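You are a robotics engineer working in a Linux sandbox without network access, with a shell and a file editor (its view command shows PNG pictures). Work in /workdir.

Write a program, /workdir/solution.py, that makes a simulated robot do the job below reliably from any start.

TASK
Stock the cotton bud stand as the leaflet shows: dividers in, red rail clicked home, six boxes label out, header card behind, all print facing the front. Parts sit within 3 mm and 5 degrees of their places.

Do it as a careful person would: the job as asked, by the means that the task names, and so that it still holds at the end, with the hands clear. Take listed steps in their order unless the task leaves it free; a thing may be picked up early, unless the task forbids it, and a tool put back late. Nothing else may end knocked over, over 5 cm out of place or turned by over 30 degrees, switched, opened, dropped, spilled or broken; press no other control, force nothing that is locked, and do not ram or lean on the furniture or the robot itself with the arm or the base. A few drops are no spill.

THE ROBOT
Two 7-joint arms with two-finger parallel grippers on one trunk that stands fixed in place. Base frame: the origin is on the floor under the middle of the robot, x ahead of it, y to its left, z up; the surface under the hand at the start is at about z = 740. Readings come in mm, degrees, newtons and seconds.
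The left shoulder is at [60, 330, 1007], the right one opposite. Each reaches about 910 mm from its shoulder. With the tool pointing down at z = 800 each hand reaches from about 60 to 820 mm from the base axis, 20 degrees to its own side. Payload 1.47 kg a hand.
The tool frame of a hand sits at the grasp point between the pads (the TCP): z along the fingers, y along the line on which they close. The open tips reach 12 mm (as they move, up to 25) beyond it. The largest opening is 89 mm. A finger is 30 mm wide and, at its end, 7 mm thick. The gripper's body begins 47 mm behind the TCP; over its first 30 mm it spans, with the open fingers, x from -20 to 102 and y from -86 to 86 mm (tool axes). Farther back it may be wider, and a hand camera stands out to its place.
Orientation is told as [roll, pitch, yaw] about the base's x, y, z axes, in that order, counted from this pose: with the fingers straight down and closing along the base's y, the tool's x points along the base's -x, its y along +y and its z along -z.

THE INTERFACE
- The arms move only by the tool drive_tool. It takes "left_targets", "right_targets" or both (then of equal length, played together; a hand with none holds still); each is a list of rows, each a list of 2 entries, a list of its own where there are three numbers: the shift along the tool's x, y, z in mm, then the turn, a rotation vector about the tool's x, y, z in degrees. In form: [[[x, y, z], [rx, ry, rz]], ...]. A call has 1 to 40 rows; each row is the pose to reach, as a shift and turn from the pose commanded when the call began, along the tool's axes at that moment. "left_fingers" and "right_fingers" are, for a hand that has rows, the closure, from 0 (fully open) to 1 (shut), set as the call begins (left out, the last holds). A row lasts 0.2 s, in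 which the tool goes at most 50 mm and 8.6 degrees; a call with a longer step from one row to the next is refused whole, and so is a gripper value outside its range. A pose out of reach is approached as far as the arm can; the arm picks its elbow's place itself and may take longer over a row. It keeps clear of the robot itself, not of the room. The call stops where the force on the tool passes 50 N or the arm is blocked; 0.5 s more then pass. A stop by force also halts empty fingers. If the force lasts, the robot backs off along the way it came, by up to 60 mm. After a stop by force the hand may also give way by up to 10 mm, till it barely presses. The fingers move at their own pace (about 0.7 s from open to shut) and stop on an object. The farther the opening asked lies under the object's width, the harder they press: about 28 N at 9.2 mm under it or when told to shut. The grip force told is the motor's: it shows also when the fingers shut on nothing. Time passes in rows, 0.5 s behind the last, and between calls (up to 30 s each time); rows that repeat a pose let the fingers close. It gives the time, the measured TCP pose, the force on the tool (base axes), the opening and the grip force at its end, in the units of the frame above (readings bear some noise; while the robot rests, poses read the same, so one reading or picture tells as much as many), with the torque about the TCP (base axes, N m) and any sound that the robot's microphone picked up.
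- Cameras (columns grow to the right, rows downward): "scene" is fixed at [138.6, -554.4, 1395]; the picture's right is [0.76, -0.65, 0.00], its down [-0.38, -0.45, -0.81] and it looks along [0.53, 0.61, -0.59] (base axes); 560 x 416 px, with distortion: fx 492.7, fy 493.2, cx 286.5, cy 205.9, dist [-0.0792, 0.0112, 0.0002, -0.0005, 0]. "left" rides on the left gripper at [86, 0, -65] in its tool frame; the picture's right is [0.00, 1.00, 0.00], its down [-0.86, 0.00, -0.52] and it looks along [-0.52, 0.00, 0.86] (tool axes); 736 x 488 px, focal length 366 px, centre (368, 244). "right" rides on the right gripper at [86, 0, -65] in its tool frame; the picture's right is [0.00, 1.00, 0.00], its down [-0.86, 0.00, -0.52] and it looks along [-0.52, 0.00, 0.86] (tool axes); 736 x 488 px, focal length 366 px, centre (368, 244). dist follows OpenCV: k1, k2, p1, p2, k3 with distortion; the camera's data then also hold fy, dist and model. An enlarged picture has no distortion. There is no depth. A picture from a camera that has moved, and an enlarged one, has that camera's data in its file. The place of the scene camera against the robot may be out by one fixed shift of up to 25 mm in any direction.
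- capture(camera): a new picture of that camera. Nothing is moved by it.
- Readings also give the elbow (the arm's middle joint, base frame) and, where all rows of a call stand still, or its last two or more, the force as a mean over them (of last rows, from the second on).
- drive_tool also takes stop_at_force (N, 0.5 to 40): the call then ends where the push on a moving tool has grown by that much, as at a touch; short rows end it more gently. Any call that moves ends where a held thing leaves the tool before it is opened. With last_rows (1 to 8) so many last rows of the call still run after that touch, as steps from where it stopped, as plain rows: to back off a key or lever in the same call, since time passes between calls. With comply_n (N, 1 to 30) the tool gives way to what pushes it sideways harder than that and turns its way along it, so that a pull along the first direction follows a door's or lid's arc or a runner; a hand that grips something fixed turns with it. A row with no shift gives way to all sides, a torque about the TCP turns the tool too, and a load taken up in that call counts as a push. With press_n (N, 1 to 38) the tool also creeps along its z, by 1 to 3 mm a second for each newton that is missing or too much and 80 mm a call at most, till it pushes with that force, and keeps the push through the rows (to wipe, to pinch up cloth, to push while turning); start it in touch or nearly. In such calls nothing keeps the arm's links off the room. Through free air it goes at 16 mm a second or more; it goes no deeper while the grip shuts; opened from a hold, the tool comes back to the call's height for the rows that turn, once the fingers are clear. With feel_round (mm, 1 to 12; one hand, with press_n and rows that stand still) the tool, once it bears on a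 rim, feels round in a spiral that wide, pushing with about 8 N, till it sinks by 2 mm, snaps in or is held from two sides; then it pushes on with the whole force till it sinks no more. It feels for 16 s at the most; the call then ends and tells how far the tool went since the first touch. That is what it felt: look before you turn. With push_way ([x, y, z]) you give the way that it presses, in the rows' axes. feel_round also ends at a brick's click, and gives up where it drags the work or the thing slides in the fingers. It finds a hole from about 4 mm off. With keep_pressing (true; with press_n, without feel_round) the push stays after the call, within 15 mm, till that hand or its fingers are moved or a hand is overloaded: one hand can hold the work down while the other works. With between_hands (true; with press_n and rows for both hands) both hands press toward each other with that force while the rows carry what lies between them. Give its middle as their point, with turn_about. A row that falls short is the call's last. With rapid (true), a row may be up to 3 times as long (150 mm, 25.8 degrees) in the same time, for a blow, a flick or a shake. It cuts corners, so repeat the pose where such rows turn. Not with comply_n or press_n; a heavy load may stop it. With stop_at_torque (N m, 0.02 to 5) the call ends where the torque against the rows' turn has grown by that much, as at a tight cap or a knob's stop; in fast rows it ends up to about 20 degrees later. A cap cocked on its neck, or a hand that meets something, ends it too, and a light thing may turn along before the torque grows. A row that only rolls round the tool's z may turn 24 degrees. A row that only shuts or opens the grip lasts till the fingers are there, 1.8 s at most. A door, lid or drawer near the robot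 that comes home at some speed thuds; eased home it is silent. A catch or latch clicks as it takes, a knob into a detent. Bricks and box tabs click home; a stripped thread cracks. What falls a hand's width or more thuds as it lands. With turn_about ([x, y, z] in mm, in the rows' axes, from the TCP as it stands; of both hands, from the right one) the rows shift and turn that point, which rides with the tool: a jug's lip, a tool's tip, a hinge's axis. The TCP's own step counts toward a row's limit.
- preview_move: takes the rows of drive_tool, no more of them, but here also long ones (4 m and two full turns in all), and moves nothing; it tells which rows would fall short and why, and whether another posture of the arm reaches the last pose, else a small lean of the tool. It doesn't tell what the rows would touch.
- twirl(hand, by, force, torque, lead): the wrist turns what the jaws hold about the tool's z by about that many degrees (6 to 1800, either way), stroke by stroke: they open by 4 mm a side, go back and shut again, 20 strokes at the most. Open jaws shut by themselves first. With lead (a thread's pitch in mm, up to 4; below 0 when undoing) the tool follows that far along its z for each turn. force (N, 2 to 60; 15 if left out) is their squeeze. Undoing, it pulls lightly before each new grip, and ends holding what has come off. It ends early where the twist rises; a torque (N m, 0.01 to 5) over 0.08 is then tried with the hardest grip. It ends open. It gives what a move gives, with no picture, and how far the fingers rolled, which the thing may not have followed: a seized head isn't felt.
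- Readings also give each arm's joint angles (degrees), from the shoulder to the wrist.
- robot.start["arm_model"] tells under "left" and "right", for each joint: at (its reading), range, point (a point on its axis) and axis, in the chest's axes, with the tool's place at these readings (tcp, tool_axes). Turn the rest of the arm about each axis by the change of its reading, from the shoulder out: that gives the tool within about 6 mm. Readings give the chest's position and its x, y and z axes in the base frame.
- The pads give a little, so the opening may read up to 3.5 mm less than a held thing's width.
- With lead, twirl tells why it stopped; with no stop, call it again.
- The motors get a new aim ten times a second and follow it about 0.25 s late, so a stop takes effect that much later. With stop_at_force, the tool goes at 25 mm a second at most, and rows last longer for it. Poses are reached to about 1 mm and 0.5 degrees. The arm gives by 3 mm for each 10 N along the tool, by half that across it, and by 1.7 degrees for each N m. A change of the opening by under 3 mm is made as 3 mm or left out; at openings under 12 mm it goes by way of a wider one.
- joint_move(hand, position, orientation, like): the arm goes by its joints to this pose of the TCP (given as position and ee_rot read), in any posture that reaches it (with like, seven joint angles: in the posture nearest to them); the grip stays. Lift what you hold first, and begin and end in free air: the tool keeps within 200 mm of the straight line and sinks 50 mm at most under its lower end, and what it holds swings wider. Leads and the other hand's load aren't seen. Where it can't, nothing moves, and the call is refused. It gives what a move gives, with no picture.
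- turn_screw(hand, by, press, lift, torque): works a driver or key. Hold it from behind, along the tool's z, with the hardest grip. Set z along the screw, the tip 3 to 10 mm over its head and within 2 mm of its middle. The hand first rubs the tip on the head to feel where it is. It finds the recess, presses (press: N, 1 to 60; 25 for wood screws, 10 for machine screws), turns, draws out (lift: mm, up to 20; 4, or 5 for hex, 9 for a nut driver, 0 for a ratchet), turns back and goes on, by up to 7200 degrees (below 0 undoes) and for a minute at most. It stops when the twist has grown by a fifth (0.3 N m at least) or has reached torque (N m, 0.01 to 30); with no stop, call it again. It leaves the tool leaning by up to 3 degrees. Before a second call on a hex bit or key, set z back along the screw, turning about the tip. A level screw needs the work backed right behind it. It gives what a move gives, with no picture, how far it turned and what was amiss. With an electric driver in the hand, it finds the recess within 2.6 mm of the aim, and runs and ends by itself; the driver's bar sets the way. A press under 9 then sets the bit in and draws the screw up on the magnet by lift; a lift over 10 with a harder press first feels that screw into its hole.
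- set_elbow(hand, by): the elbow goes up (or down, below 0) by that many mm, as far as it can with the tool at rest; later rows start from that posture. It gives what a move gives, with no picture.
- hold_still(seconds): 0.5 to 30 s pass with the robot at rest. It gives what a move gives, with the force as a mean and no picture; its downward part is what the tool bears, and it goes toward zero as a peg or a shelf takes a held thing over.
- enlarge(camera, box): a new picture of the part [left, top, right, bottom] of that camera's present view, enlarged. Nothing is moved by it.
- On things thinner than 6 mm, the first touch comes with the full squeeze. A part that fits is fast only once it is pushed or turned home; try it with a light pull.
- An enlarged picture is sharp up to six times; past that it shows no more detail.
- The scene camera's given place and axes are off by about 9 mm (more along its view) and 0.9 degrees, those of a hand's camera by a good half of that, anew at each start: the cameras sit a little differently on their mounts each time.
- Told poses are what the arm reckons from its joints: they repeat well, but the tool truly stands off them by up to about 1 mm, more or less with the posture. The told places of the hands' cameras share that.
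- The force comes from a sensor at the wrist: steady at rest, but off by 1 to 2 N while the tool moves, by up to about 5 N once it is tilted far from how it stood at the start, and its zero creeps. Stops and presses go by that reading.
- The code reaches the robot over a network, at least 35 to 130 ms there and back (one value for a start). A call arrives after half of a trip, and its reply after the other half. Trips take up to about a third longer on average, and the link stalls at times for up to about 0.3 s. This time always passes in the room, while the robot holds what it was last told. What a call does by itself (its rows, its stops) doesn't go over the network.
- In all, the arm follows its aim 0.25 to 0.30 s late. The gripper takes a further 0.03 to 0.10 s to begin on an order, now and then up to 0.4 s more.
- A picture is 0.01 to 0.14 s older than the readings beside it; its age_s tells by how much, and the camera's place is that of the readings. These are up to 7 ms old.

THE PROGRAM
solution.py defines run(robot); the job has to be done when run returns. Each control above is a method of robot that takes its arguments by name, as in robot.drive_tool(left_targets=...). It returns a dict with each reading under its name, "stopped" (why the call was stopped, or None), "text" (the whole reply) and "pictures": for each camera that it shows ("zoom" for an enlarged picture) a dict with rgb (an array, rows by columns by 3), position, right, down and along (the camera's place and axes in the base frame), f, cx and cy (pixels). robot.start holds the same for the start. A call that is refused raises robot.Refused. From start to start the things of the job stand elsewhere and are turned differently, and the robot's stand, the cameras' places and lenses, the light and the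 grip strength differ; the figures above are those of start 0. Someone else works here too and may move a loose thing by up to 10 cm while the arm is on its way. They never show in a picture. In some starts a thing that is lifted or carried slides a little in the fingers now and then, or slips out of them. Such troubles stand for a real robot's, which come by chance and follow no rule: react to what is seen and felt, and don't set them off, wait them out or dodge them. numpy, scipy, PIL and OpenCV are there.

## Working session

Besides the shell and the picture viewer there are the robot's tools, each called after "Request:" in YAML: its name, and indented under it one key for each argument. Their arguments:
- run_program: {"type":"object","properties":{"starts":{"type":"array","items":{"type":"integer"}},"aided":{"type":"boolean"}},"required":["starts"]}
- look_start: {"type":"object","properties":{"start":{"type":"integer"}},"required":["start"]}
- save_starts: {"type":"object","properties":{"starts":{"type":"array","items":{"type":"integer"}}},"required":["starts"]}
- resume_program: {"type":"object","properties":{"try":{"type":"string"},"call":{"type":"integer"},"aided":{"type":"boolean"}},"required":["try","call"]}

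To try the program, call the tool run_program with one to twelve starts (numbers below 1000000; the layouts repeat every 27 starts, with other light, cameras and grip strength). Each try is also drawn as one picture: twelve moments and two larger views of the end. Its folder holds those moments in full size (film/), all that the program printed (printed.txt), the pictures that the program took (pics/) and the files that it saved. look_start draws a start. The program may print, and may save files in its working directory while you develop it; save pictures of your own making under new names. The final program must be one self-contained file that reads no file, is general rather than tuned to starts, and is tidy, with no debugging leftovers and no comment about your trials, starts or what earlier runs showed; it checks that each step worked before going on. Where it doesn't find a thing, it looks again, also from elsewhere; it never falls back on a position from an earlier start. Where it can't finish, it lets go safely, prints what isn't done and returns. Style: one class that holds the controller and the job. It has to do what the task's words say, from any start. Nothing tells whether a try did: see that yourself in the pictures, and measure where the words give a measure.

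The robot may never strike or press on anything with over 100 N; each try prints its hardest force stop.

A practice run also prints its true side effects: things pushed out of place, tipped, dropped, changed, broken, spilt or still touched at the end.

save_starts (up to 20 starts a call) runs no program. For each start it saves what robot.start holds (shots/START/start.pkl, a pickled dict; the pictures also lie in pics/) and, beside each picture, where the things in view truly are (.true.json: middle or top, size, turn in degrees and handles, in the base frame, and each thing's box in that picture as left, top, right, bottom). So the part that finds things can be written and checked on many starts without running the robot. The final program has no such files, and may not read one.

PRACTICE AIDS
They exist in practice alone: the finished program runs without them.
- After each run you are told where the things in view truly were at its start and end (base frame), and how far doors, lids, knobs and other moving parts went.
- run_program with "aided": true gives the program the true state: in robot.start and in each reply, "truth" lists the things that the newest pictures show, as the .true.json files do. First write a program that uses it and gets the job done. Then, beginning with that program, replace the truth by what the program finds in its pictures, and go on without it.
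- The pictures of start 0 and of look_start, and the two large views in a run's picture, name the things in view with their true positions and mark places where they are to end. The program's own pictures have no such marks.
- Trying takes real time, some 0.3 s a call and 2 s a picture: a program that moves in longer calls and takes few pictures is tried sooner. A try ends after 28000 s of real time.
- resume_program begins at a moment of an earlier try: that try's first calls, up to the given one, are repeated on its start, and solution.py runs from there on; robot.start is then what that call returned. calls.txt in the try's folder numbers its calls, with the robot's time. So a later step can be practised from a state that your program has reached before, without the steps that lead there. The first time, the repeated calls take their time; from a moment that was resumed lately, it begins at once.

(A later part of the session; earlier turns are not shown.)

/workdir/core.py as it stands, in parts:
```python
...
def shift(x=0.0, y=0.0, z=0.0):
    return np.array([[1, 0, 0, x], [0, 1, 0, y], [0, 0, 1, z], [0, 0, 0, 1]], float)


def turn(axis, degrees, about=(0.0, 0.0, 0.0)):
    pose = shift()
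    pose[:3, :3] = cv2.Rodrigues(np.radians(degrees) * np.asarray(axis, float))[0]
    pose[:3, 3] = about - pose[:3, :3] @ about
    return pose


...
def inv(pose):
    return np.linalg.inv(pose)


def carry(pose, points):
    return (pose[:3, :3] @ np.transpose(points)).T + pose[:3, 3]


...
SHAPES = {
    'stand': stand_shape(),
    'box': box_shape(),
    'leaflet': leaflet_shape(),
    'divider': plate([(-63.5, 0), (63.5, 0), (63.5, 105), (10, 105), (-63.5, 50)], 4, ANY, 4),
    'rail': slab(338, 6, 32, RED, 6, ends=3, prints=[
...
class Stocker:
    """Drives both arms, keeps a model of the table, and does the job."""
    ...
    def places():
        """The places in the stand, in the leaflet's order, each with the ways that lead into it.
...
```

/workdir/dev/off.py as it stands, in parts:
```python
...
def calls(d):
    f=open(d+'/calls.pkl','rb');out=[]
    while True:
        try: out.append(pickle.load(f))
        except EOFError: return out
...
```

Request:
run_program:
  starts: [199,200,201,202,203,204,205,206,207,208,209,210]

```text
start 199: the program ran to its end; ended at 850 s after 490 calls; force stops 0; side effects: none; picture: runs/070_start199/film.png
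truly, at the start (base frame, mm): cotton bud stand middle [669.0, 41.0, 780.0], turned -100.0 degrees; lane divider middle [590.0, 435.0, 798.0], turned 11.0 degrees; lane divider middle [678.0, -368.0, 798.0], turned 26.0 degrees; header card middle [583.0, 474.0, 841.0], turned 11.0 degrees; new bud box middle [441.0, 340.0, 778.0], turned 24.0 degrees; new bud box middle [572.0, 311.0, 778.0], turned 64.0 degrees; new bud box middle [703.0, 302.0, 778.0], turned -93.0 degrees; new bud box middle [485.0, -210.0, 778.0], turned 70.0 degrees; new bud box middle [618.0, -235.0, 778.0], turned -108.0 degrees; new bud box middle [725.0, -226.0, 778.0], turned -95.0 degrees; price rail middle [465.0, 61.0, 761.0], turned -92.0 degrees; rail rest middle [465.0, 61.0, 747.0], turned -92.0 degrees; card rest middle [586.0, 454.0, 755.0], turned 11.0 degrees
truly, at the end (base frame, mm): cotton bud stand middle [653.0, 40.0, 780.0], turned -94.0 degrees; lane divider middle [656.0, 98.0, 799.0], turned -4.0 degrees; lane divider middle [647.0, -17.0, 799.0], turned -4.0 degrees; header card middle [723.0, 35.0, 871.0], turned -94.0 degrees; new bud box middle [678.0, 38.0, 844.0], turned -94.0 degrees; new bud box middle [618.0, 158.0, 796.0], turned -94.0 degrees; new bud box middle [686.0, 153.0, 844.0], turned -94.0 degrees; new bud box middle [600.0, -71.0, 796.0], turned -94.0 degrees; new bud box middle [670.0, -76.0, 844.0], turned -94.0 degrees; new bud box middle [608.0, 44.0, 796.0], turned -94.0 degrees; price rail middle [583.0, 45.0, 762.0], turned -94.0 degrees; almond tester middle [520.0, -485.0, 792.0], turned -10.0 degrees
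Setback: the left divider is not where it was.
The stand is stocked.

start 200: the program ran to its end; ended at 793 s after 440 calls; force stops 0; side effects: none; picture: runs/070_start200/film.png
truly, at the start (base frame, mm): cotton bud stand middle [700.0, 94.0, 780.0], turned -89.0 degrees; lane divider middle [727.0, 478.0, 798.0], turned -3.0 degrees; lane divider middle [725.0, -326.0, 798.0], turned -16.0 degrees; header card middle [729.0, 519.0, 841.0], turned -3.0 degrees; new bud box middle [450.0, 272.0, 778.0], turned -94.0 degrees; new bud box middle [625.0, 356.0, 778.0], turned 96.0 degrees; new bud box middle [770.0, 352.0, 778.0], turned -86.0 degrees; new bud box middle [416.0, -131.0, 778.0], turned 75.0 degrees; new bud box middle [599.0, -180.0, 778.0], turned -75.0 degrees; new bud box middle [785.0, -187.0, 778.0], turned -21.0 degrees; price rail middle [534.0, 111.0, 761.0], turned -96.0 degrees; large wash carton middle [400.0, 778.0, 807.0], turned -96.0 degrees; price card middle [290.0, 780.0, 776.0], turned -180.0 degrees; price card rest middle [290.0, 780.0, 751.0], turned -180.0 degrees; small cream carton middle [500.0, 780.0, 785.0], turned -177.0 degrees; almond tester middle [520.0, -435.0, 792.0], turned -10.0 degrees
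truly, at the end (base frame, mm): cotton bud stand middle [690.0, 92.0, 780.0], turned -86.0 degrees; lane divider middle [685.0, 149.0, 799.0], turned 4.0 degrees; lane divider middle [693.0, 34.0, 799.0], turned 4.0 degrees; header card middle [760.0, 96.0, 871.0], turned -86.0 degrees; new bud box middle [715.0, 94.0, 844.0], turned -86.0 degrees; new bud box middle [707.0, 209.0, 844.0], turned -86.0 degrees; new bud box middle [640.0, 204.0, 796.0], turned -86.0 degrees; new bud box middle [645.0, 89.0, 796.0], turned -86.0 degrees; new bud box middle [722.0, -22.0, 844.0], turned -86.0 degrees; new bud box middle [653.0, -26.0, 796.0], turned -86.0 degrees; price rail middle [620.0, 87.0, 762.0], turned -86.0 degrees; almond tester middle [520.0, -435.0, 792.0], turned -10.0 degrees; wild fig tester middle [605.0, -425.0, 792.0], turned -78.0 degrees
The stand is stocked.

start 201: the program ran to its end; ended at 865 s after 464 calls; force stops 0; side effects: none; picture: runs/070_start201/film.png
truly, at the start (base frame, mm): cotton bud stand middle [643.0, 145.0, 780.0], turned -96.0 degrees; lane divider middle [608.0, 525.0, 798.0], turned 1.0 degrees; lane divider middle [712.0, -262.0, 798.0], turned 1.0 degrees; header card middle [607.0, 565.0, 841.0], turned 1.0 degrees; new bud box middle [544.0, 424.0, 778.0], turned -81.0 degrees; new bud box middle [635.0, 432.0, 778.0], turned 90.0 degrees; new bud box middle [719.0, 420.0, 778.0], turned -80.0 degrees; new bud box middle [509.0, -119.0, 778.0], turned 76.0 degrees; new bud box middle [614.0, -157.0, 778.0], turned -89.0 degrees; new bud box middle [777.0, -116.0, 778.0], turned -84.0 degrees; price rail middle [460.0, 140.0, 761.0], turned -94.0 degrees; rail rest middle [460.0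, 140.0, 747.0], turned -94.0 degrees; card rest middle [607.0, 545.0, 755.0], turned 1.0 degrees; almond tester middle [520.0, -385.0, 792.0], turned -10.0 degrees; wild fig tester middle [605.0, -375.0, 792.0], turned -78.0 degrees; divider rest middle [712.0, -262.0, 755.0], turned 1.0 degrees
truly, at the end (base frame, mm): cotton bud stand middle [643.0, 145.0, 780.0], turned -96.0 degrees; lane divider middle [647.0, 203.0, 798.0], turned -6.0 degrees; lane divider middle [636.0, 88.0, 799.0], turned -6.0 degrees; header card middle [712.0, 139.0, 871.0], turned -96.0 degrees; new bud box middle [680.0, 258.0, 844.0], turned -96.0 degrees; new bud box middle [657.0, 28.0, 844.0], turned -95.0 degrees; new bud box middle [669.0, 142.0, 844.0], turned -96.0 degrees; new bud box middle [610.0, 262.0, 796.0], turned -96.0 degrees; new bud box middle [600.0, 150.0, 796.0], turned -95.0 degrees; new bud box middle [588.0, 35.0, 796.0], turned -96.0 degrees; price rail middle [574.0, 152.0, 762.0], turned -96.0 degrees; almond tester middle [520.0, -385.0, 792.0], turned -10.0 degrees; wild fig tester middle [605.0, -375.0, 792.0], turned -78.0 degrees; almond ticket middle [480.0, -535.0, 771.0], turned -90.0 degrees
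Setback: the rail does not sit in its place.
The stand is stocked.

start 202: the program ran to its end; ended at 860 s after 473 calls; force stops 0; side effects: none; picture: runs/070_start202/film.png
truly, at the start (base frame, mm): cotton bud stand middle [681.0, 16.0, 780.0], turned -90.0 degrees; lane divider middle [576.0, 372.0, 798.0], turned -10.0 degrees; lane divider middle [591.0, -419.0, 798.0], turned 18.0 degrees; header card middle [583.0, 412.0, 841.0], turned -10.0 degrees; new bud box middle [410.0, 158.0, 778.0], turned -75.0 degrees; new bud box middle [601.0, 262.0, 778.0], turned 98.0 degrees; new bud box middle [754.0, 303.0, 778.0], turned -109.0 degrees; new bud box middle [438.0, -286.0, 778.0], turned 9.0 degrees; new bud box middle [608.0, -270.0, 778.0], turned -101.0 degrees; new bud box middle [763.0, -283.0, 778.0], turned -111.0 degrees; price rail middle [516.0, -31.0, 761.0], turned -86.0 degrees; rail rest middle [516.0, -31.0, 747.0], turned -86.0 degrees; divider rest middle [591.0, -419.0, 755.0], turned 18.0 degrees; card rest middle [580.0, 392.0, 755.0], turned -10.0 degrees; almond tester middle [520.0, -535.0, 792.0], turned -10.0 degrees; wild fig tester middle [605.0, -525.0, 792.0], turned -78.0 degrees
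truly, at the end (base frame, mm): cotton bud stand middle [677.0, 15.0, 780.0], turned -88.0 degrees; lane divider middle [674.0, 73.0, 799.0], turned 2.0 degrees; lane divider middle [677.0, -42.0, 799.0], turned 2.0 degrees; header card middle [751.0, 18.0, 871.0], turned -88.0 degrees; new bud box middle [703.0, 16.0, 844.0], turned -88.0 degrees; new bud box middle [629.0, 129.0, 796.0], turned -88.0 degrees; new bud box middle [699.0, 131.0, 844.0], turned -88.0 degrees; new bud box middle [636.0, -101.0, 796.0], turned -88.0 degrees; new bud box middle [632.0, 14.0, 796.0], turned -88.0 degrees; new bud box middle [705.0, -99.0, 844.0], turned -88.0 degrees; price rail middle [607.0, 13.0, 762.0], turned -88.0 degrees; almond tester middle [520.0, -535.0, 792.0], turned -10.0 degrees; card rest middle [579.0, 390.0, 755.0], turned -10.0 degrees
Setback: the box 4 is not where it was.
The stand is stocked.

start 203: the program ran to its end; ended at 972 s after 529 calls; force stops 0; side effects: none; picture: runs/070_start203/film.png
truly, at the start (base frame, mm): cotton bud stand middle [704.0, 151.0, 780.0], turned -92.0 degrees; lane divider middle [703.0, 558.0, 798.0], turned 26.0 degrees; lane divider middle [717.0, -213.0, 798.0], turned 0.0 degrees; header card middle [685.0, 594.0, 841.0], turned 26.0 degrees; new bud box middle [519.0, 434.0, 778.0], turned -71.0 degrees; new bud box middle [629.0, 416.0, 778.0], turned 118.0 degrees; new bud box middle [715.0, 403.0, 778.0], turned -93.0 degrees; new bud box middle [580.0, -143.0, 778.0], turned 62.0 degrees; new bud box middle [668.0, -118.0, 778.0], turned -93.0 degrees; new bud box middle [830.0, -119.0, 778.0], turned -47.0 degrees; price rail middle [510.0, 142.0, 761.0], turned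 -82.0 degrees; rail rest middle [510.0, 142.0, 747.0], turned -82.0 degrees; divider rest middle [717.0, -213.0, 755.0], turned 0.0 degrees; almond tester middle [570.0, -385.0, 792.0], turned -10.0 degrees; wild fig tester middle [655.0, -375.0, 792.0], turned -78.0 degrees; olive leaf tester middle [740.0, -385.0, 792.0], turned -110.0 degrees
truly, at the end (base frame, mm): cotton bud stand middle [688.0, 148.0, 780.0], turned -86.0 degrees; lane divider middle [683.0, 205.0, 798.0], turned 4.0 degrees; lane divider middle [690.0, 91.0, 799.0], turned 4.0 degrees; header card middle [758.0, 153.0, 871.0], turned -86.0 degrees; new bud box middle [713.0, 150.0, 844.0], turned -86.0 degrees; new bud box middle [720.0, 36.0, 844.0], turned -86.0 degrees; new bud box middle [705.0, 265.0, 844.0], turned -86.0 degrees; new bud box middle [645.0, 145.0, 796.0], turned -86.0 degrees; new bud box middle [637.0, 259.0, 796.0], turned -88.0 degrees; new bud box middle [653.0, 30.0, 796.0], turned -86.0 degrees; price rail middle [618.0, 143.0, 762.0], turned -86.0 degrees; almond tester middle [570.0, -385.0, 792.0], turned -10.0 degrees
Setback: the rail slipped out of the fingers.
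Setback: the rail slipped out of the fingers.
The stand is stocked.

start 204: the program ran to its end; ended at 876 s after 466 calls; force stops 0; side effects: none; picture: runs/070_start204/film.png
truly, at the start (base frame, mm): cotton bud stand middle [739.0, -6.0, 780.0], turned -94.0 degrees; lane divider middle [674.0, 416.0, 798.0], turned -19.0 degrees; lane divider middle [696.0, -410.0, 798.0], turned -5.0 degrees; header card middle [687.0, 455.0, 841.0], turned -19.0 degrees; new bud box middle [447.0, 241.0, 778.0], turned -88.0 degrees; new bud box middle [581.0, 288.0, 778.0], turned 84.0 degrees; new bud box middle [687.0, 275.0, 778.0], turned -123.0 degrees; new bud box middle [538.0, -301.0, 778.0], turned 105.0 degrees; new bud box middle [646.0, -306.0, 778.0], turned -94.0 degrees; new bud box middle [741.0, -288.0, 778.0], turned -78.0 degrees; price rail middle [535.0, 13.0, 761.0], turned -81.0 degrees; rail rest middle [535.0, 13.0, 747.0], turned -81.0 degrees
truly, at the end (base frame, mm): cotton bud stand middle [703.0, -12.0, 780.0], turned -82.0 degrees; lane divider middle [694.0, 45.0, 799.0], turned 8.0 degrees; lane divider middle [710.0, -70.0, 799.0], turned 9.0 degrees; header card middle [776.0, -1.0, 871.0], turned -82.0 degrees; new bud box middle [728.0, -9.0, 844.0], turned -81.0 degrees; new bud box middle [675.0, -132.0, 796.0], turned -81.0 degrees; new bud box middle [711.0, 105.0, 844.0], turned -81.0 degrees; new bud box middle [642.0, 94.0, 796.0], turned -82.0 degrees; new bud box middle [744.0, -123.0, 844.0], turned -81.0 degrees; new bud box middle [660.0, -20.0, 796.0], turned -81.0 degrees; price rail middle [634.0, -23.0, 762.0], turned -82.0 degrees
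The stand is stocked.

start 205: the program ran to its end; ended at 862 s after 459 calls; force stops 0; side effects: none; picture: runs/070_start205/film.png
truly, at the start (base frame, mm): cotton bud stand middle [642.0, 100.0, 780.0], turned -90.0 degrees; lane divider middle [543.0, 482.0, 798.0], turned -3.0 degrees; lane divider middle [709.0, -327.0, 798.0], turned 11.0 degrees; header card middle [545.0, 523.0, 841.0], turned -3.0 degrees; new bud box middle [495.0, 381.0, 778.0], turned -78.0 degrees; new bud box middle [593.0, 378.0, 778.0], turned 85.0 degrees; new bud box middle [774.0, 380.0, 778.0], turned -138.0 degrees; new bud box middle [466.0, -148.0, 778.0], turned 77.0 degrees; new bud box middle [563.0, -201.0, 778.0], turned -104.0 degrees; new bud box middle [694.0, -183.0, 778.0], turned -55.0 degrees; price rail middle [457.0, 106.0, 761.0], turned -102.0 degrees; rail rest middle [457.0, 106.0, 747.0], turned -102.0 degrees; almond tester middle [520.0, -435.0, 792.0], turned -10.0 degrees; wild fig tester middle [605.0, -425.0, 792.0], turned -78.0 degrees; divider rest middle [709.0, -327.0, 755.0], turned 11.0 degrees; card rest middle [544.0, 502.0, 755.0], turned -3.0 degrees
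truly, at the end (base frame, mm): cotton bud stand middle [642.0, 100.0, 780.0], turned -90.0 degrees; lane divider middle [640.0, 157.0, 799.0], turned 0.0 degrees; lane divider middle [640.0, 43.0, 799.0], turned 0.0 degrees; header card middle [712.0, 100.0, 871.0], turned -90.0 degrees; new bud box middle [667.0, 100.0, 844.0], turned -90.0 degrees; new bud box middle [668.0, 216.0, 844.0], turned -90.0 degrees; new bud box middle [599.0, 215.0, 796.0], turned -90.0 degrees; new bud box middle [597.0, -15.0, 796.0], turned -90.0 degrees; new bud box middle [668.0, -15.0, 844.0], turned -90.0 degrees; new bud box middle [597.0, 100.0, 796.0], turned -90.0 degrees; price rail middle [572.0, 100.0, 762.0], turned -90.0 degrees; almond tester middle [520.0, -435.0, 792.0], turned -10.0 degrees; wild fig tester middle [605.0, -425.0, 792.0], turned -78.0 degrees
Setback: the left hand did not get through.
The stand is stocked.

start 206: the program ran to its end; ended at 812 s after 426 calls; force stops 0; side effects: none; picture: runs/070_start206/film.png
truly, at the start (base frame, mm): cotton bud stand middle [660.0, -8.0, 780.0], turned -89.0 degrees; lane divider middle [638.0, 414.0, 798.0], turned -29.0 degrees; lane divider middle [591.0, -385.0, 798.0], turned -2.0 degrees; header card middle [657.0, 449.0, 841.0], turned -29.0 degrees; new bud box middle [519.0, 272.0, 778.0], turned -105.0 degrees; new bud box middle [635.0, 264.0, 778.0], turned 96.0 degrees; new bud box middle [742.0, 248.0, 778.0], turned -96.0 degrees; new bud box middle [512.0, -245.0, 778.0], turned 113.0 degrees; new bud box middle [625.0, -265.0, 778.0], turned -90.0 degrees; new bud box middle [751.0, -311.0, 778.0], turned 36.0 degrees; price rail middle [455.0, 19.0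, 761.0], turned -67.0 degrees; rail rest middle [455.0, 19.0, 747.0], turned -67.0 degrees; divider rest middle [591.0, -385.0, 755.0], turned -2.0 degrees; almond tester middle [520.0, -535.0, 792.0], turned -10.0 degrees
truly, at the end (base frame, mm): cotton bud stand middle [660.0, -8.0, 780.0], turned -89.0 degrees; lane divider middle [658.0, 50.0, 799.0], turned 1.0 degrees; lane divider middle [659.0, -65.0, 799.0], turned 1.0 degrees; header card middle [732.0, -7.0, 871.0], turned -89.0 degrees; new bud box middle [614.0, 106.0, 796.0], turned -89.0 degrees; new bud box middle [617.0, -8.0, 796.0], turned -90.0 degrees; new bud box middle [684.0, 107.0, 844.0], turned -90.0 degrees; new bud box middle [687.0, -123.0, 844.0], turned -90.0 degrees; new bud box middle [686.0, -8.0, 844.0], turned -89.0 degrees; new bud box middle [618.0, -124.0, 796.0], turned -89.0 degrees; price rail middle [590.0, -9.0, 762.0], turned -89.0 degrees; almond tester middle [520.0, -535.0, 792.0], turned -10.0 degrees
The stand is stocked.

start 207: the program ran to its end; ended at 834 s after 434 calls; force stops 0; side effects: none; picture: runs/070_start207/film.png
truly, at the start (base frame, mm): cotton bud stand middle [672.0, 44.0, 780.0], turned -89.0 degrees; lane divider middle [687.0, 461.0, 798.0], turned 11.0 degrees; lane divider middle [716.0, -351.0, 798.0], turned -20.0 degrees; header card middle [679.0, 501.0, 841.0], turned 11.0 degrees; new bud box middle [470.0, 319.0, 778.0], turned -103.0 degrees; new bud box middle [562.0, 306.0, 778.0], turned 100.0 degrees; new bud box middle [812.0, 284.0, 778.0], turned -90.0 degrees; new bud box middle [456.0, -219.0, 778.0], turned 99.0 degrees; new bud box middle [587.0, -232.0, 778.0], turned -89.0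 degrees; new bud box middle [711.0, -213.0, 778.0], turned -84.0 degrees; price rail middle [516.0, 39.0, 761.0], turned -99.0 degrees; rail rest middle [516.0, 39.0, 747.0], turned -99.0 degrees; almond tester middle [520.0, -485.0, 792.0], turned -10.0 degrees; wild fig tester middle [605.0, -475.0, 792.0], turned -78.0 degrees
truly, at the end (base frame, mm): cotton bud stand middle [672.0, 44.0, 780.0], turned -89.0 degrees; lane divider middle [670.0, 102.0, 799.0], turned 1.0 degrees; lane divider middle [671.0, -13.0, 799.0], turned 1.0 degrees; header card middle [745.0, 45.0, 871.0], turned -89.0 degrees; new bud box middle [696.0, 45.0, 844.0], turned -89.0 degrees; new bud box middle [695.0, 160.0, 844.0], turned -89.0 degrees; new bud box middle [629.0, -71.0, 796.0], turned -89.0 degrees; new bud box middle [628.0, 45.0, 796.0], turned -89.0 degrees; new bud box middle [698.0, -70.0, 844.0], turned -89.0 degrees; new bud box middle [625.0, 159.0, 796.0], turned -89.0 degrees; price rail middle [601.0, 43.0, 762.0], turned -89.0 degrees; almond tester middle [520.0, -485.0, 792.0], turned -10.0 degrees
The stand is stocked.

start 208: the program ran to its end; ended at 796 s after 444 calls; force stops 0; side effects: none; picture: runs/070_start208/film.png
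truly, at the start (base frame, mm): cotton bud stand middle [753.0, 85.0, 780.0], turned -88.0 degrees; lane divider middle [693.0, 503.0, 798.0], turned 13.0 degrees; lane divider middle [583.0, -308.0, 798.0], turned 7.0 degrees; header card middle [684.0, 543.0, 841.0], turned 13.0 degrees; new bud box middle [560.0, 391.0, 778.0], turned -88.0 degrees; new bud box middle [641.0, 381.0, 778.0], turned 100.0 degrees; new bud box middle [724.0, 370.0, 778.0], turned -90.0 degrees; new bud box middle [453.0, -108.0, 778.0], turned 92.0 degrees; new bud box middle [641.0, -182.0, 778.0], turned -77.0 degrees; new bud box middle [757.0, -176.0, 778.0], turned -80.0 degrees; price rail middle [569.0, 95.0, 761.0], turned -74.0 degrees; rail rest middle [569.0, 95.0, 747.0], turned -74.0 degrees; divider rest middle [583.0, -308.0, 755.0], turned 7.0 degrees; almond tester middle [570.0, -435.0, 792.0], turned -10.0 degrees; card rest middle [689.0, 523.0, 755.0], turned 13.0 degrees; wild fig tester middle [655.0, -425.0, 792.0], turned -78.0 degrees
truly, at the end (base frame, mm): cotton bud stand middle [726.0, 78.0, 780.0], turned -78.0 degrees; lane divider middle [713.0, 134.0, 799.0], turned 12.0 degrees; lane divider middle [735.0, 21.0, 799.0], turned 12.0 degrees; header card middle [793.0, 93.0, 871.0], turned -78.0 degrees; new bud box middle [751.0, 84.0, 844.0], turned -78.0 degrees; new bud box middle [775.0, -29.0, 844.0], turned -78.0 degrees; new bud box middle [726.0, 195.0, 844.0], turned -78.0 degrees; new bud box middle [659.0, 180.0, 796.0], turned -80.0 degrees; new bud box middle [682.0, 68.0, 796.0], turned -78.0 degrees; new bud box middle [706.0, -44.0, 796.0], turned -78.0 degrees; price rail middle [657.0, 63.0, 762.0], turned -78.0 degrees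; almond tester middle [570.0, -435.0, 792.0], turned -10.0 degrees; divider rest middle [583.0, -308.0, 755.0], turned 7.0 degrees
The stand is stocked.

start 209: the program ran to its end; ended at 781 s after 434 calls; force stops 0; side effects: none; picture: runs/070_start209/film.png
truly, at the start (base frame, mm): cotton bud stand middle [697.0, -3.0, 780.0], turned -84.0 degrees; lane divider middle [685.0, 402.0, 798.0], turned 15.0 degrees; lane divider middle [603.0, -400.0, 798.0], turned 4.0 degrees; header card middle [675.0, 441.0, 841.0], turned 15.0 degrees; new bud box middle [477.0, 271.0, 778.0], turned -99.0 degrees; new bud box middle [616.0, 278.0, 778.0], turned 108.0 degrees; new bud box middle [756.0, 275.0, 778.0], turned -109.0 degrees; new bud box middle [522.0, -250.0, 778.0], turned 80.0 degrees; new bud box middle [615.0, -285.0, 778.0], turned -97.0 degrees; new bud box middle [706.0, -289.0, 778.0], turned -69.0 degrees; price rail middle [457.0, 19.0, 761.0], turned -90.0 degrees; rail rest middle [457.0, 19.0, 747.0], turned -90.0 degrees; divider rest middle [603.0, -400.0, 755.0], turned 4.0 degrees
truly, at the end (base frame, mm): cotton bud stand middle [695.0, -4.0, 780.0], turned -83.0 degrees; lane divider middle [687.0, 53.0, 799.0], turned 7.0 degrees; lane divider middle [701.0, -61.0, 799.0], turned 7.0 degrees; header card middle [766.0, 4.0, 871.0], turned -83.0 degrees; new bud box middle [720.0, 0.0, 844.0], turned -83.0 degrees; new bud box middle [706.0, 114.0, 844.0], turned -83.0 degrees; new bud box middle [667.0, -123.0, 796.0], turned -83.0 degrees; new bud box middle [638.0, 105.0, 796.0], turned -83.0 degrees; new bud box middle [732.0, -114.0, 844.0], turned -83.0 degrees; new bud box middle [650.0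, -9.0, 796.0], turned -83.0 degrees; price rail middle [626.0, -12.0, 762.0], turned -83.0 degrees; almond tester middle [520.0, -535.0, 792.0], turned -10.0 degrees
The stand is stocked.

start 210: the program ran to its end; ended at 950 s after 524 calls; force stops 0; side effects: none; picture: runs/070_start210/film.png
truly, at the start (base frame, mm): cotton bud stand middle [706.0, -38.0, 780.0], turned -88.0 degrees; lane divider middle [685.0, 338.0, 798.0], turned -7.0 degrees; lane divider middle [503.0, -418.0, 798.0], turned 4.0 degrees; header card middle [691.0, 379.0, 841.0], turned -7.0 degrees; new bud box middle [494.0, 214.0, 778.0], turned -74.0 degrees; new bud box middle [608.0, 210.0, 778.0], turned 90.0 degrees; new bud box middle [683.0, 233.0, 778.0], turned -84.0 degrees; new bud box middle [438.0, -299.0, 778.0], turned 83.0 degrees; new bud box middle [619.0, -322.0, 778.0], turned -90.0 degrees; new bud box middle [722.0, -283.0, 778.0], turned 37.0 degrees; price rail middle [529.0, -37.0, 761.0], turned -107.0 degrees; rail rest middle [529.0, -37.0, 747.0], turned -107.0 degrees; divider rest middle [503.0, -418.0, 755.0], turned 4.0 degrees
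truly, at the end (base frame, mm): cotton bud stand middle [700.0, -40.0, 780.0], turned -86.0 degrees; lane divider middle [695.0, 17.0, 799.0], turned 4.0 degrees; lane divider middle [703.0, -97.0, 799.0], turned 4.0 degrees; header card middle [769.0, -35.0, 871.0], turned -86.0 degrees; new bud box middle [717.0, 77.0, 844.0], turned -86.0 degrees; new bud box middle [666.0, -156.0, 796.0], turned -86.0 degrees; new bud box middle [648.0, 72.0, 796.0], turned -86.0 degrees; new bud box middle [655.0, -44.0, 796.0], turned -86.0 degrees; new bud box middle [724.0, -39.0, 844.0], turned -86.0 degrees; new bud box middle [732.0, -153.0, 844.0], turned -86.0 degrees; price rail middle [630.0, -44.0, 762.0], turned -86.0 degrees; divider rest middle [503.0, -418.0, 755.0], turned 4.0 degrees
Setback: the box 3 is not where it was.
Setback: the box 6 slipped out of the fingers.
The stand is stocked.
```

```bash
cd /workdir && ls runs/070_start199 runs/070_start199/film && cat dev/final.py && cmp solution.py core.py; wc -l solution.py core.py
```

```text
runs/070_start199:
calls.txt
film
film.png
pics
printed.txt
solution.py

runs/070_start199/film:
00_0s.png
01_29s.png
02_63s.png
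03_120s.png
04_154s.png
05_213s.png
06_267s.png
07_380s.png
08_473s.png
09_585s.png
10_808s.png
11_850s.png
"""python -m dev.final runs... : last true offsets (stand frame) of the parts from their places"""
from dev.off import *
for d in sys.argv[1:]:
    C=calls(d);T=[c[2]['truth'] for c in C[1:] if isinstance(c[2],dict) and c[2].get('truth')]
    if not T: continue
    T=T[-1];st=[t for t in T if 'stand' in t['name']][0];S=shift(*st['centre'][:2],740)@turn(Z,st['yaw']);out=[]
    P=[(sl.kind,carry(sl.place,SHAPES[sl.kind].corners).min(0)/2+carry(sl.place,SHAPES[sl.kind].corners).max(0)/2) for sl in Stocker.places()]
    for kind,p in P:
        c=[(carry(inv(S),t['centre'])-p,t) for t in T if kind in t['name']]
        if not c: out.append('?');continue
        o,t=min(c,key=lambda e:np.linalg.norm(e[0]));out.append(f"{kind[0]}({o[0]:.0f},{o[1]:.0f},{o[2]:.0f}"+(f" t{t['tilt']}" if t['tilt'] else '')+')')
    print(d.split('start')[1],' '.join(out).replace('-0','0'))
solution.py core.py differ: byte 69405, line 1253
  2318 solution.py
  2334 core.py
  4652 total
```

View /workdir/runs/070_start203/film.png

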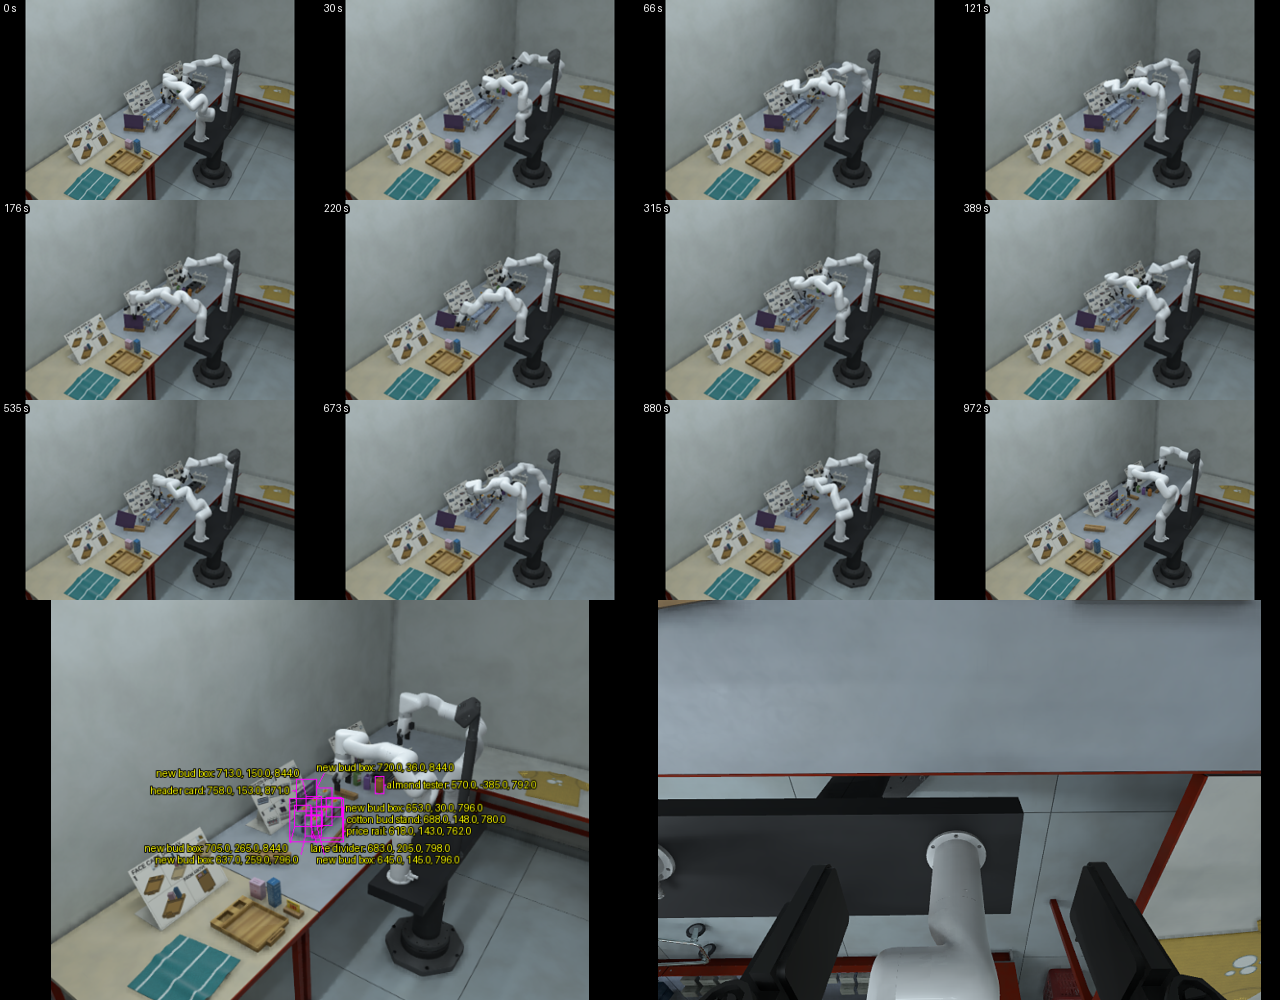

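```bash
cd /workdir && export OMP_NUM_THREADS=1 OPENBLAS_NUM_THREADS=1 && diff solution.py core.py | head -40; cat > dev/ends070.py <<'EOF'
from dev.off import *
E={
199:("653 40 -94",["656 98 799 -4","647 -17 799 -4"],"723 35 871 -94",["678 38 844 -94","618 158 796 -94","686 153 844 -94","600 -71 796 -94","670 -76 844 -94","608 44 796 -94"],"583 45 762 -94"),
200:("690 92 -86",["685 149 799 4","693 34 799 4"],"760 96 871 -86",["715 94 844 -86","707 209 844 -86","640 204 796 -86","645 89 796 -86","722 -22 844 -86","653 -26 796 -86"],"620 87 762 -86"),
201:("643 145 -96",["647 203 798 -6","636 88 799 -6"],"712 139 871 -96",["680 258 844 -96","657 28 844 -95","669 142 844 -96","610 262 796 -96","600 150 796 -95","588 35 796 -96"],"574 152 762 -96"),
202:("677 15 -88",["674 73 799 2","677 -42 799 2"],"751 18 871 -88",["703 16 844 -88","629 129 796 -88","699 131 844 -88","636 -101 796 -88","632 14 796 -88","705 -99 844 -88"],"607 13 762 -88"),
203:("688 148 -86",["683 205 798 4","690 91 799 4"],"758 153 871 -86",["713 150 844 -86","720 36 844 -86","705 265 844 -86","645 145 796 -86","637 259 796 -88","653 30 796 -86"],"618 143 762 -86"),
204:("703 -12 -82",["694 45 799 8","710 -70 799 9"],"776 -1 871 -82",["728 -9 844 -81","675 -132 796 -81","711 105 844 -81","642 94 796 -82","744 -123 844 -81","660 -20 796 -81"],"634 -23 762 -82"),
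205:("642 100 -90",["640 157 799 0","640 43 799 0"],"712 100 871 -90",["667 100 844 -90","668 216 844 -90","599 215 796 -90","597 -15 796 -90","668 -15 844 -90","597 100 796 -90"],"572 100 762 -90"),
206:("660 -8 -89",["658 50 799 1","659 -65 799 1"],"732 -7 871 -89",["614 106 796 -89","617 -8 796 -90","684 107 844 -90","687 -123 844 -90","686 -8 844 -89","618 -124 796 -89"],"590 -9 762 -89"),
207:("672 44 -89",["670 102 799 1","671 -13 799 1"],"745 45 871 -89",["696 45 844 -89","695 160 844 -89","629 -71 796 -89","628 45 796 -89","698 -70 844 -89","625 159 796 -89"],"601 43 762 -89"),
208:("726 78 -78",["713 134 799 12","735 21 799 12"],"793 93 871 -78",["751 84 844 -78","775 -29 844 -78","726 195 844 -78","659 180 796 -80","682 68 796 -78","706 -44 796 -78"],"657 63 762 -78"),
209:("695 -4 -83",["687 53 799 7","701 -61 799 7"],"766 4 871 -83",["720 0 844 -83","706 114 844 -83","667 -123 796 -83","638 105 796 -83","732 -114 844 -83","650 -9 796 -83"],"626 -12 762 -83"),
210:("700 -40 -86",["695 17 799 4","703 -97 799 4"],"769 -35 871 -86",["717 77 844 -86","666 -156 796 -86","648 72 796 -86","655 -44 796 -86","724 -39 844 -86","732 -153 844 -86"],"630 -44 762 -86"),
}
v=lambda s:np.array([float(x) for x in s.split()])
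P=[(sl.kind,carry(sl.place,SHAPES[sl.kind].corners).min(0)/2+carry(sl.place,SHAPES[sl.kind].corners).max(0)/2) for sl in Stocker.places()]
print([(k,np.round(p,1).tolist()) for k,p in P])
for n,(st,dv,cd,bx,rl) in E.items():
    st=v(st);S=shift(*st[:2],740)@turn(Z,st[2]);T={'divider':dv,'card':[cd],'box':bx,'rail':[rl]};out=[];worst=0;wy=0
    for kind,p in P:
        c=[(carry(inv(S),v(t)[:3])-p,v(t)[3]) for t in T[kind]]
        o,y=min(c,key=lambda e:np.linalg.norm(e[0]));worst=max(worst,np.linalg.norm(o))
        wy=max(wy,abs(y-st[2]-(90 if kind=='divider' else 0)))
        out.append(f"{kind[0]}({o[0]:.0f},{o[1]:.0f},{o[2]:.0f})")
    print(n,f'worst {worst:.1f} mm {wy:.0f} deg',' '.join(out).replace('-0','0'))
EOF
python -m dev.ends070; ls runs/070_start202/pics | tail -8
```

```text
1252a1253
>         self.note(*self.things.values())
1472a1474
>         self.note('plan', part.name, hand, plan.cost, grasp.depth, grasp.width, to_step(grasp.tool))
1478a1481
>         self.note('close look', *copies)
1639a1643
>         self.note('slid', seen, to_step(inv(last) @ seen.pose))
1655a1660
>             self.note('stand', span, whole, to_step(inv(views[1].camera) @ agreed[1].camera))
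1675a1681
>             self.note('measured', self.things['stand'], held, to_step(inv(part.pose) @ held.pose))
1707a1714
>             self.note('rub', self.tool(hand)[2, 3] - tools[-1][2, 3])
1738a1746
>             self.note('stopped', left, to_step(inv(self.things['stand'].pose @ slot.place) @ part.pose))
1797a1806
>             self.note('pulled', len(poses), self.force('left'))
1890a1900
>             self.note('slid?', *copies)
2015a2026
>                 self.note('fallen?', guess)
2160a2172
>         self.note('hand over', to_step(self.held.grasp.tool), to_step(grasp.tool))
2183a2196
>         self.note('check', seen, to_step(inv(place) @ seen.pose), self.printed(seen, views))
2314a2328,2330
> 
>     def note(self, *things):
>         pass
[('divider', [57.5, -1.6, 58.5]), ('divider', [-57.5, -1.6, 58.5]), ('rail', [0.0, -70.3, 22.0]), ('box', [0.0, 24.9, 104.0]), ('box', [-115.1, 24.9, 104.0]), ('box', [115.1, 24.9, 104.0]), ('box', [0.0, -43.7, 56.0]), ('box', [-115.1, -43.7, 56.0]), ('box', [115.1, -43.7, 56.0]), ('card', [0.0, 71.3, 131.0])]
199 worst 1.7 mm 0 deg d(0,0,0) d(-1,1,0) r(0,0,0) b(0,0,0) b(0,0,0) b(-1,0,0) b(-1,-1,0) b(0,1,0) b(-1,-1,0) c(0,-1,0)
200 worst 1.6 mm 0 deg d(1,1,0) d(0,1,0) r(0,0,0) b(0,0,0) b(0,0,0) b(1,-1,0) b(0,-1,0) b(0,2,0) b(0,-1,0) c(1,-1,0)
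201 worst 2.6 mm 1 deg d(0,1,0) d(-1,0,0) r(0,1,0) b(0,1,0) b(-1,0,0) b(0,1,0) b(0,0,0) b(2,-1,0) b(0,0,0) c(-1,-2,0)
202 worst 2.8 mm 0 deg d(-1,0,0) d(-1,1,0) r(0,0,0) b(0,1,0) b(0,1,0) b(0,-1,0) b(-1,-1,0) b(-1,0,0) b(-1,-1,0) c(0,3,0)
203 worst 1.4 mm 2 deg d(0,0,0) d(0,1,0) r(0,0,0) b(0,0,0) b(0,0,0) b(-1,-1,0) b(0,1,0) b(1,1,0) b(0,1,0) c(0,-1,0)
204 worst 2.6 mm 1 deg d(1,0,0) d(0,1,0) r(1,0,0) b(1,0,0) b(0,-1,0) b(1,0,0) b(2,0,0) b(2,-2,0) b(0,-1,0) c(-1,3,0)
205 worst 1.4 mm 0 deg d(0,0,0) d(0,0,0) r(0,0,0) b(0,0,0) b(-1,1,0) b(0,1,0) b(0,-1,0) b(0,1,0) b(0,-1,0) c(0,-1,0)
206 worst 1.2 mm 1 deg d(-1,0,1) d(-1,1,1) r(0,0,0) b(0,1,0) b(1,1,0) b(0,0,0) b(-1,1,0) b(0,0,0) b(0,0,0) c(0,1,0)
207 worst 1.8 mm 0 deg d(-1,0,1) d(-1,1,1) r(0,-1,0) b(-1,-1,0) b(0,0,0) b(-1,-1,0) b(-2,0,0) b(-1,-1,0) b(-1,-1,0) c(0,2,0)
208 worst 2.7 mm 2 deg d(0,-1,0) d(0,1,0) r(0,0,0) b(-1,1,0) b(1,-1,0) b(0,1,0) b(1,-1,0) b(1,-1,0) b(0,-1,0) c(-1,-3,0)
209 worst 2.1 mm 0 deg d(0,1,0) d(0,1,0) r(0,1,0) b(-1,0,0) b(-1,0,0) b(-1,-2,0) b(-1,-2,0) b(0,0,0) b(0,1,0) c(1,0,0)
210 worst 2.4 mm 0 deg d(0,1,0) d(0,1,0) r(-1,0,0) b(1,-1,0) b(0,0,0) b(0,-1,0) b(1,-1,0) b(0,0,0) b(-2,2,0) c(0,-2,0)
511_left.json
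511_left.png
512_zoom.json
512_zoom.png
518_left.json
518_left.png
519_zoom.json
519_zoom.png
```

```bash
cd /workdir && export OMP_NUM_THREADS=1 OPENBLAS_NUM_THREADS=1 && cat > dev/cardlean.py <<'EOF'
from dev.off import *
rows=[]
for d in sys.argv[1:]:
    try: C=calls(d)
    except Exception as e: continue
    T=[c[2]['truth'] for c in C[1:] if isinstance(c[2],dict) and c[2].get('truth')]
    if not T: continue
    T=T[-1];st=[t for t in T if 'stand' in t['name']];cd=[t for t in T if t['name']=='header card']
    if not st or not cd: continue
    st=st[0];cd=cd[0];S=shift(*st['centre'][:2],740)@turn(Z,st['yaw'])
    o=carry(inv(S),cd['centre'])-[0,71.3,131]
    if np.linalg.norm(o)<10: rows.append((o[0],o[1],o[2],cd['tilt']))
    if len(rows)==1: print(cd)
rows=np.array(rows);print(len(rows))
for t in np.unique(rows[:,3]):
    r=rows[rows[:,3]==t];print('tilt',t,len(r),'y',np.round(np.sort(r[:,1]),1).tolist(),'|x|max',np.abs(r[:,0]).max().round(1))
EOF
python -m dev.cardlean runs/06[0-9]_* 2>&1 | tail -12; grep -n -i "card" src/a_shapes.py | head -20
```

```text
{'name': 'header card', 'centre': [717.0, 138.0, 871.0], 'size': [200.0, 4.0, 190.0], 'yaw': -96.0, 'tilt': 2, 'foot_top_z': [776.0, 966.0]}
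{'name': 'header card', 'centre': [688.0, 567.0, 863.0], 'size': [200.0, 4.0, 190.0], 'yaw': 2.0, 'tilt': 14, 'foot_top_z': [746.0, 979.0]}
{'name': 'header card', 'centre': [710.0, 569.0, 841.0], 'size': [200.0, 4.0, 190.0], 'yaw': 1.0, 'tilt': 1, 'foot_top_z': [746.0, 936.0]}
{'name': 'header card', 'centre': [710.0, 569.0, 841.0], 'size': [200.0, 4.0, 190.0], 'yaw': 1.0, 'tilt': 1, 'foot_top_z': [746.0, 936.0]}
{'name': 'header card', 'centre': [839.0, 572.0, 871.0], 'size': [200.0, 4.0, 190.0], 'yaw': 1.0, 'tilt': 22, 'foot_top_z': [746.0, 997.0]}
{'name': 'header card', 'centre': [794.0, 567.0, 863.0], 'size': [200.0, 4.0, 190.0], 'yaw': 2.0, 'tilt': 15, 'foot_top_z': [746.0, 981.0]}
24
tilt 0.0 2 y [-0.3, 0.7] |x|max 1.0
tilt 1.0 11 y [-1.7, -1.0, -1.0, -1.0, -0.2, 1.3, 1.7, 1.7, 1.7, 1.8, 1.9] |x|max 1.8
tilt 2.0 11 y [-2.3, -2.3, -2.3, -2.2, -2.1, -2.1, -1.9, 1.9, 2.8, 2.8, 3.0] |x|max 1.4
1:"""Stocks the cotton bud stand: dividers, price rail, six boxes, header card.
33:DIVIDER_SEAT, RAIL_SEAT, CARD_SEAT = 6.0, 6.0, 36.0
35:GROOVE_Y, CARD_Y = -70.3, 71.3
37:LIFT = {'divider': 32, 'rail': 20, 'box': 14, 'card': 32}
38:RUB = {'divider': 1.6, 'rail': 2.2, 'card': 3.0}
329:    'card': slab(200, 4, 190, DARK, 7, prints=[
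333:    'card rest': slab(220, 75, 30, WOOD, 8),
```

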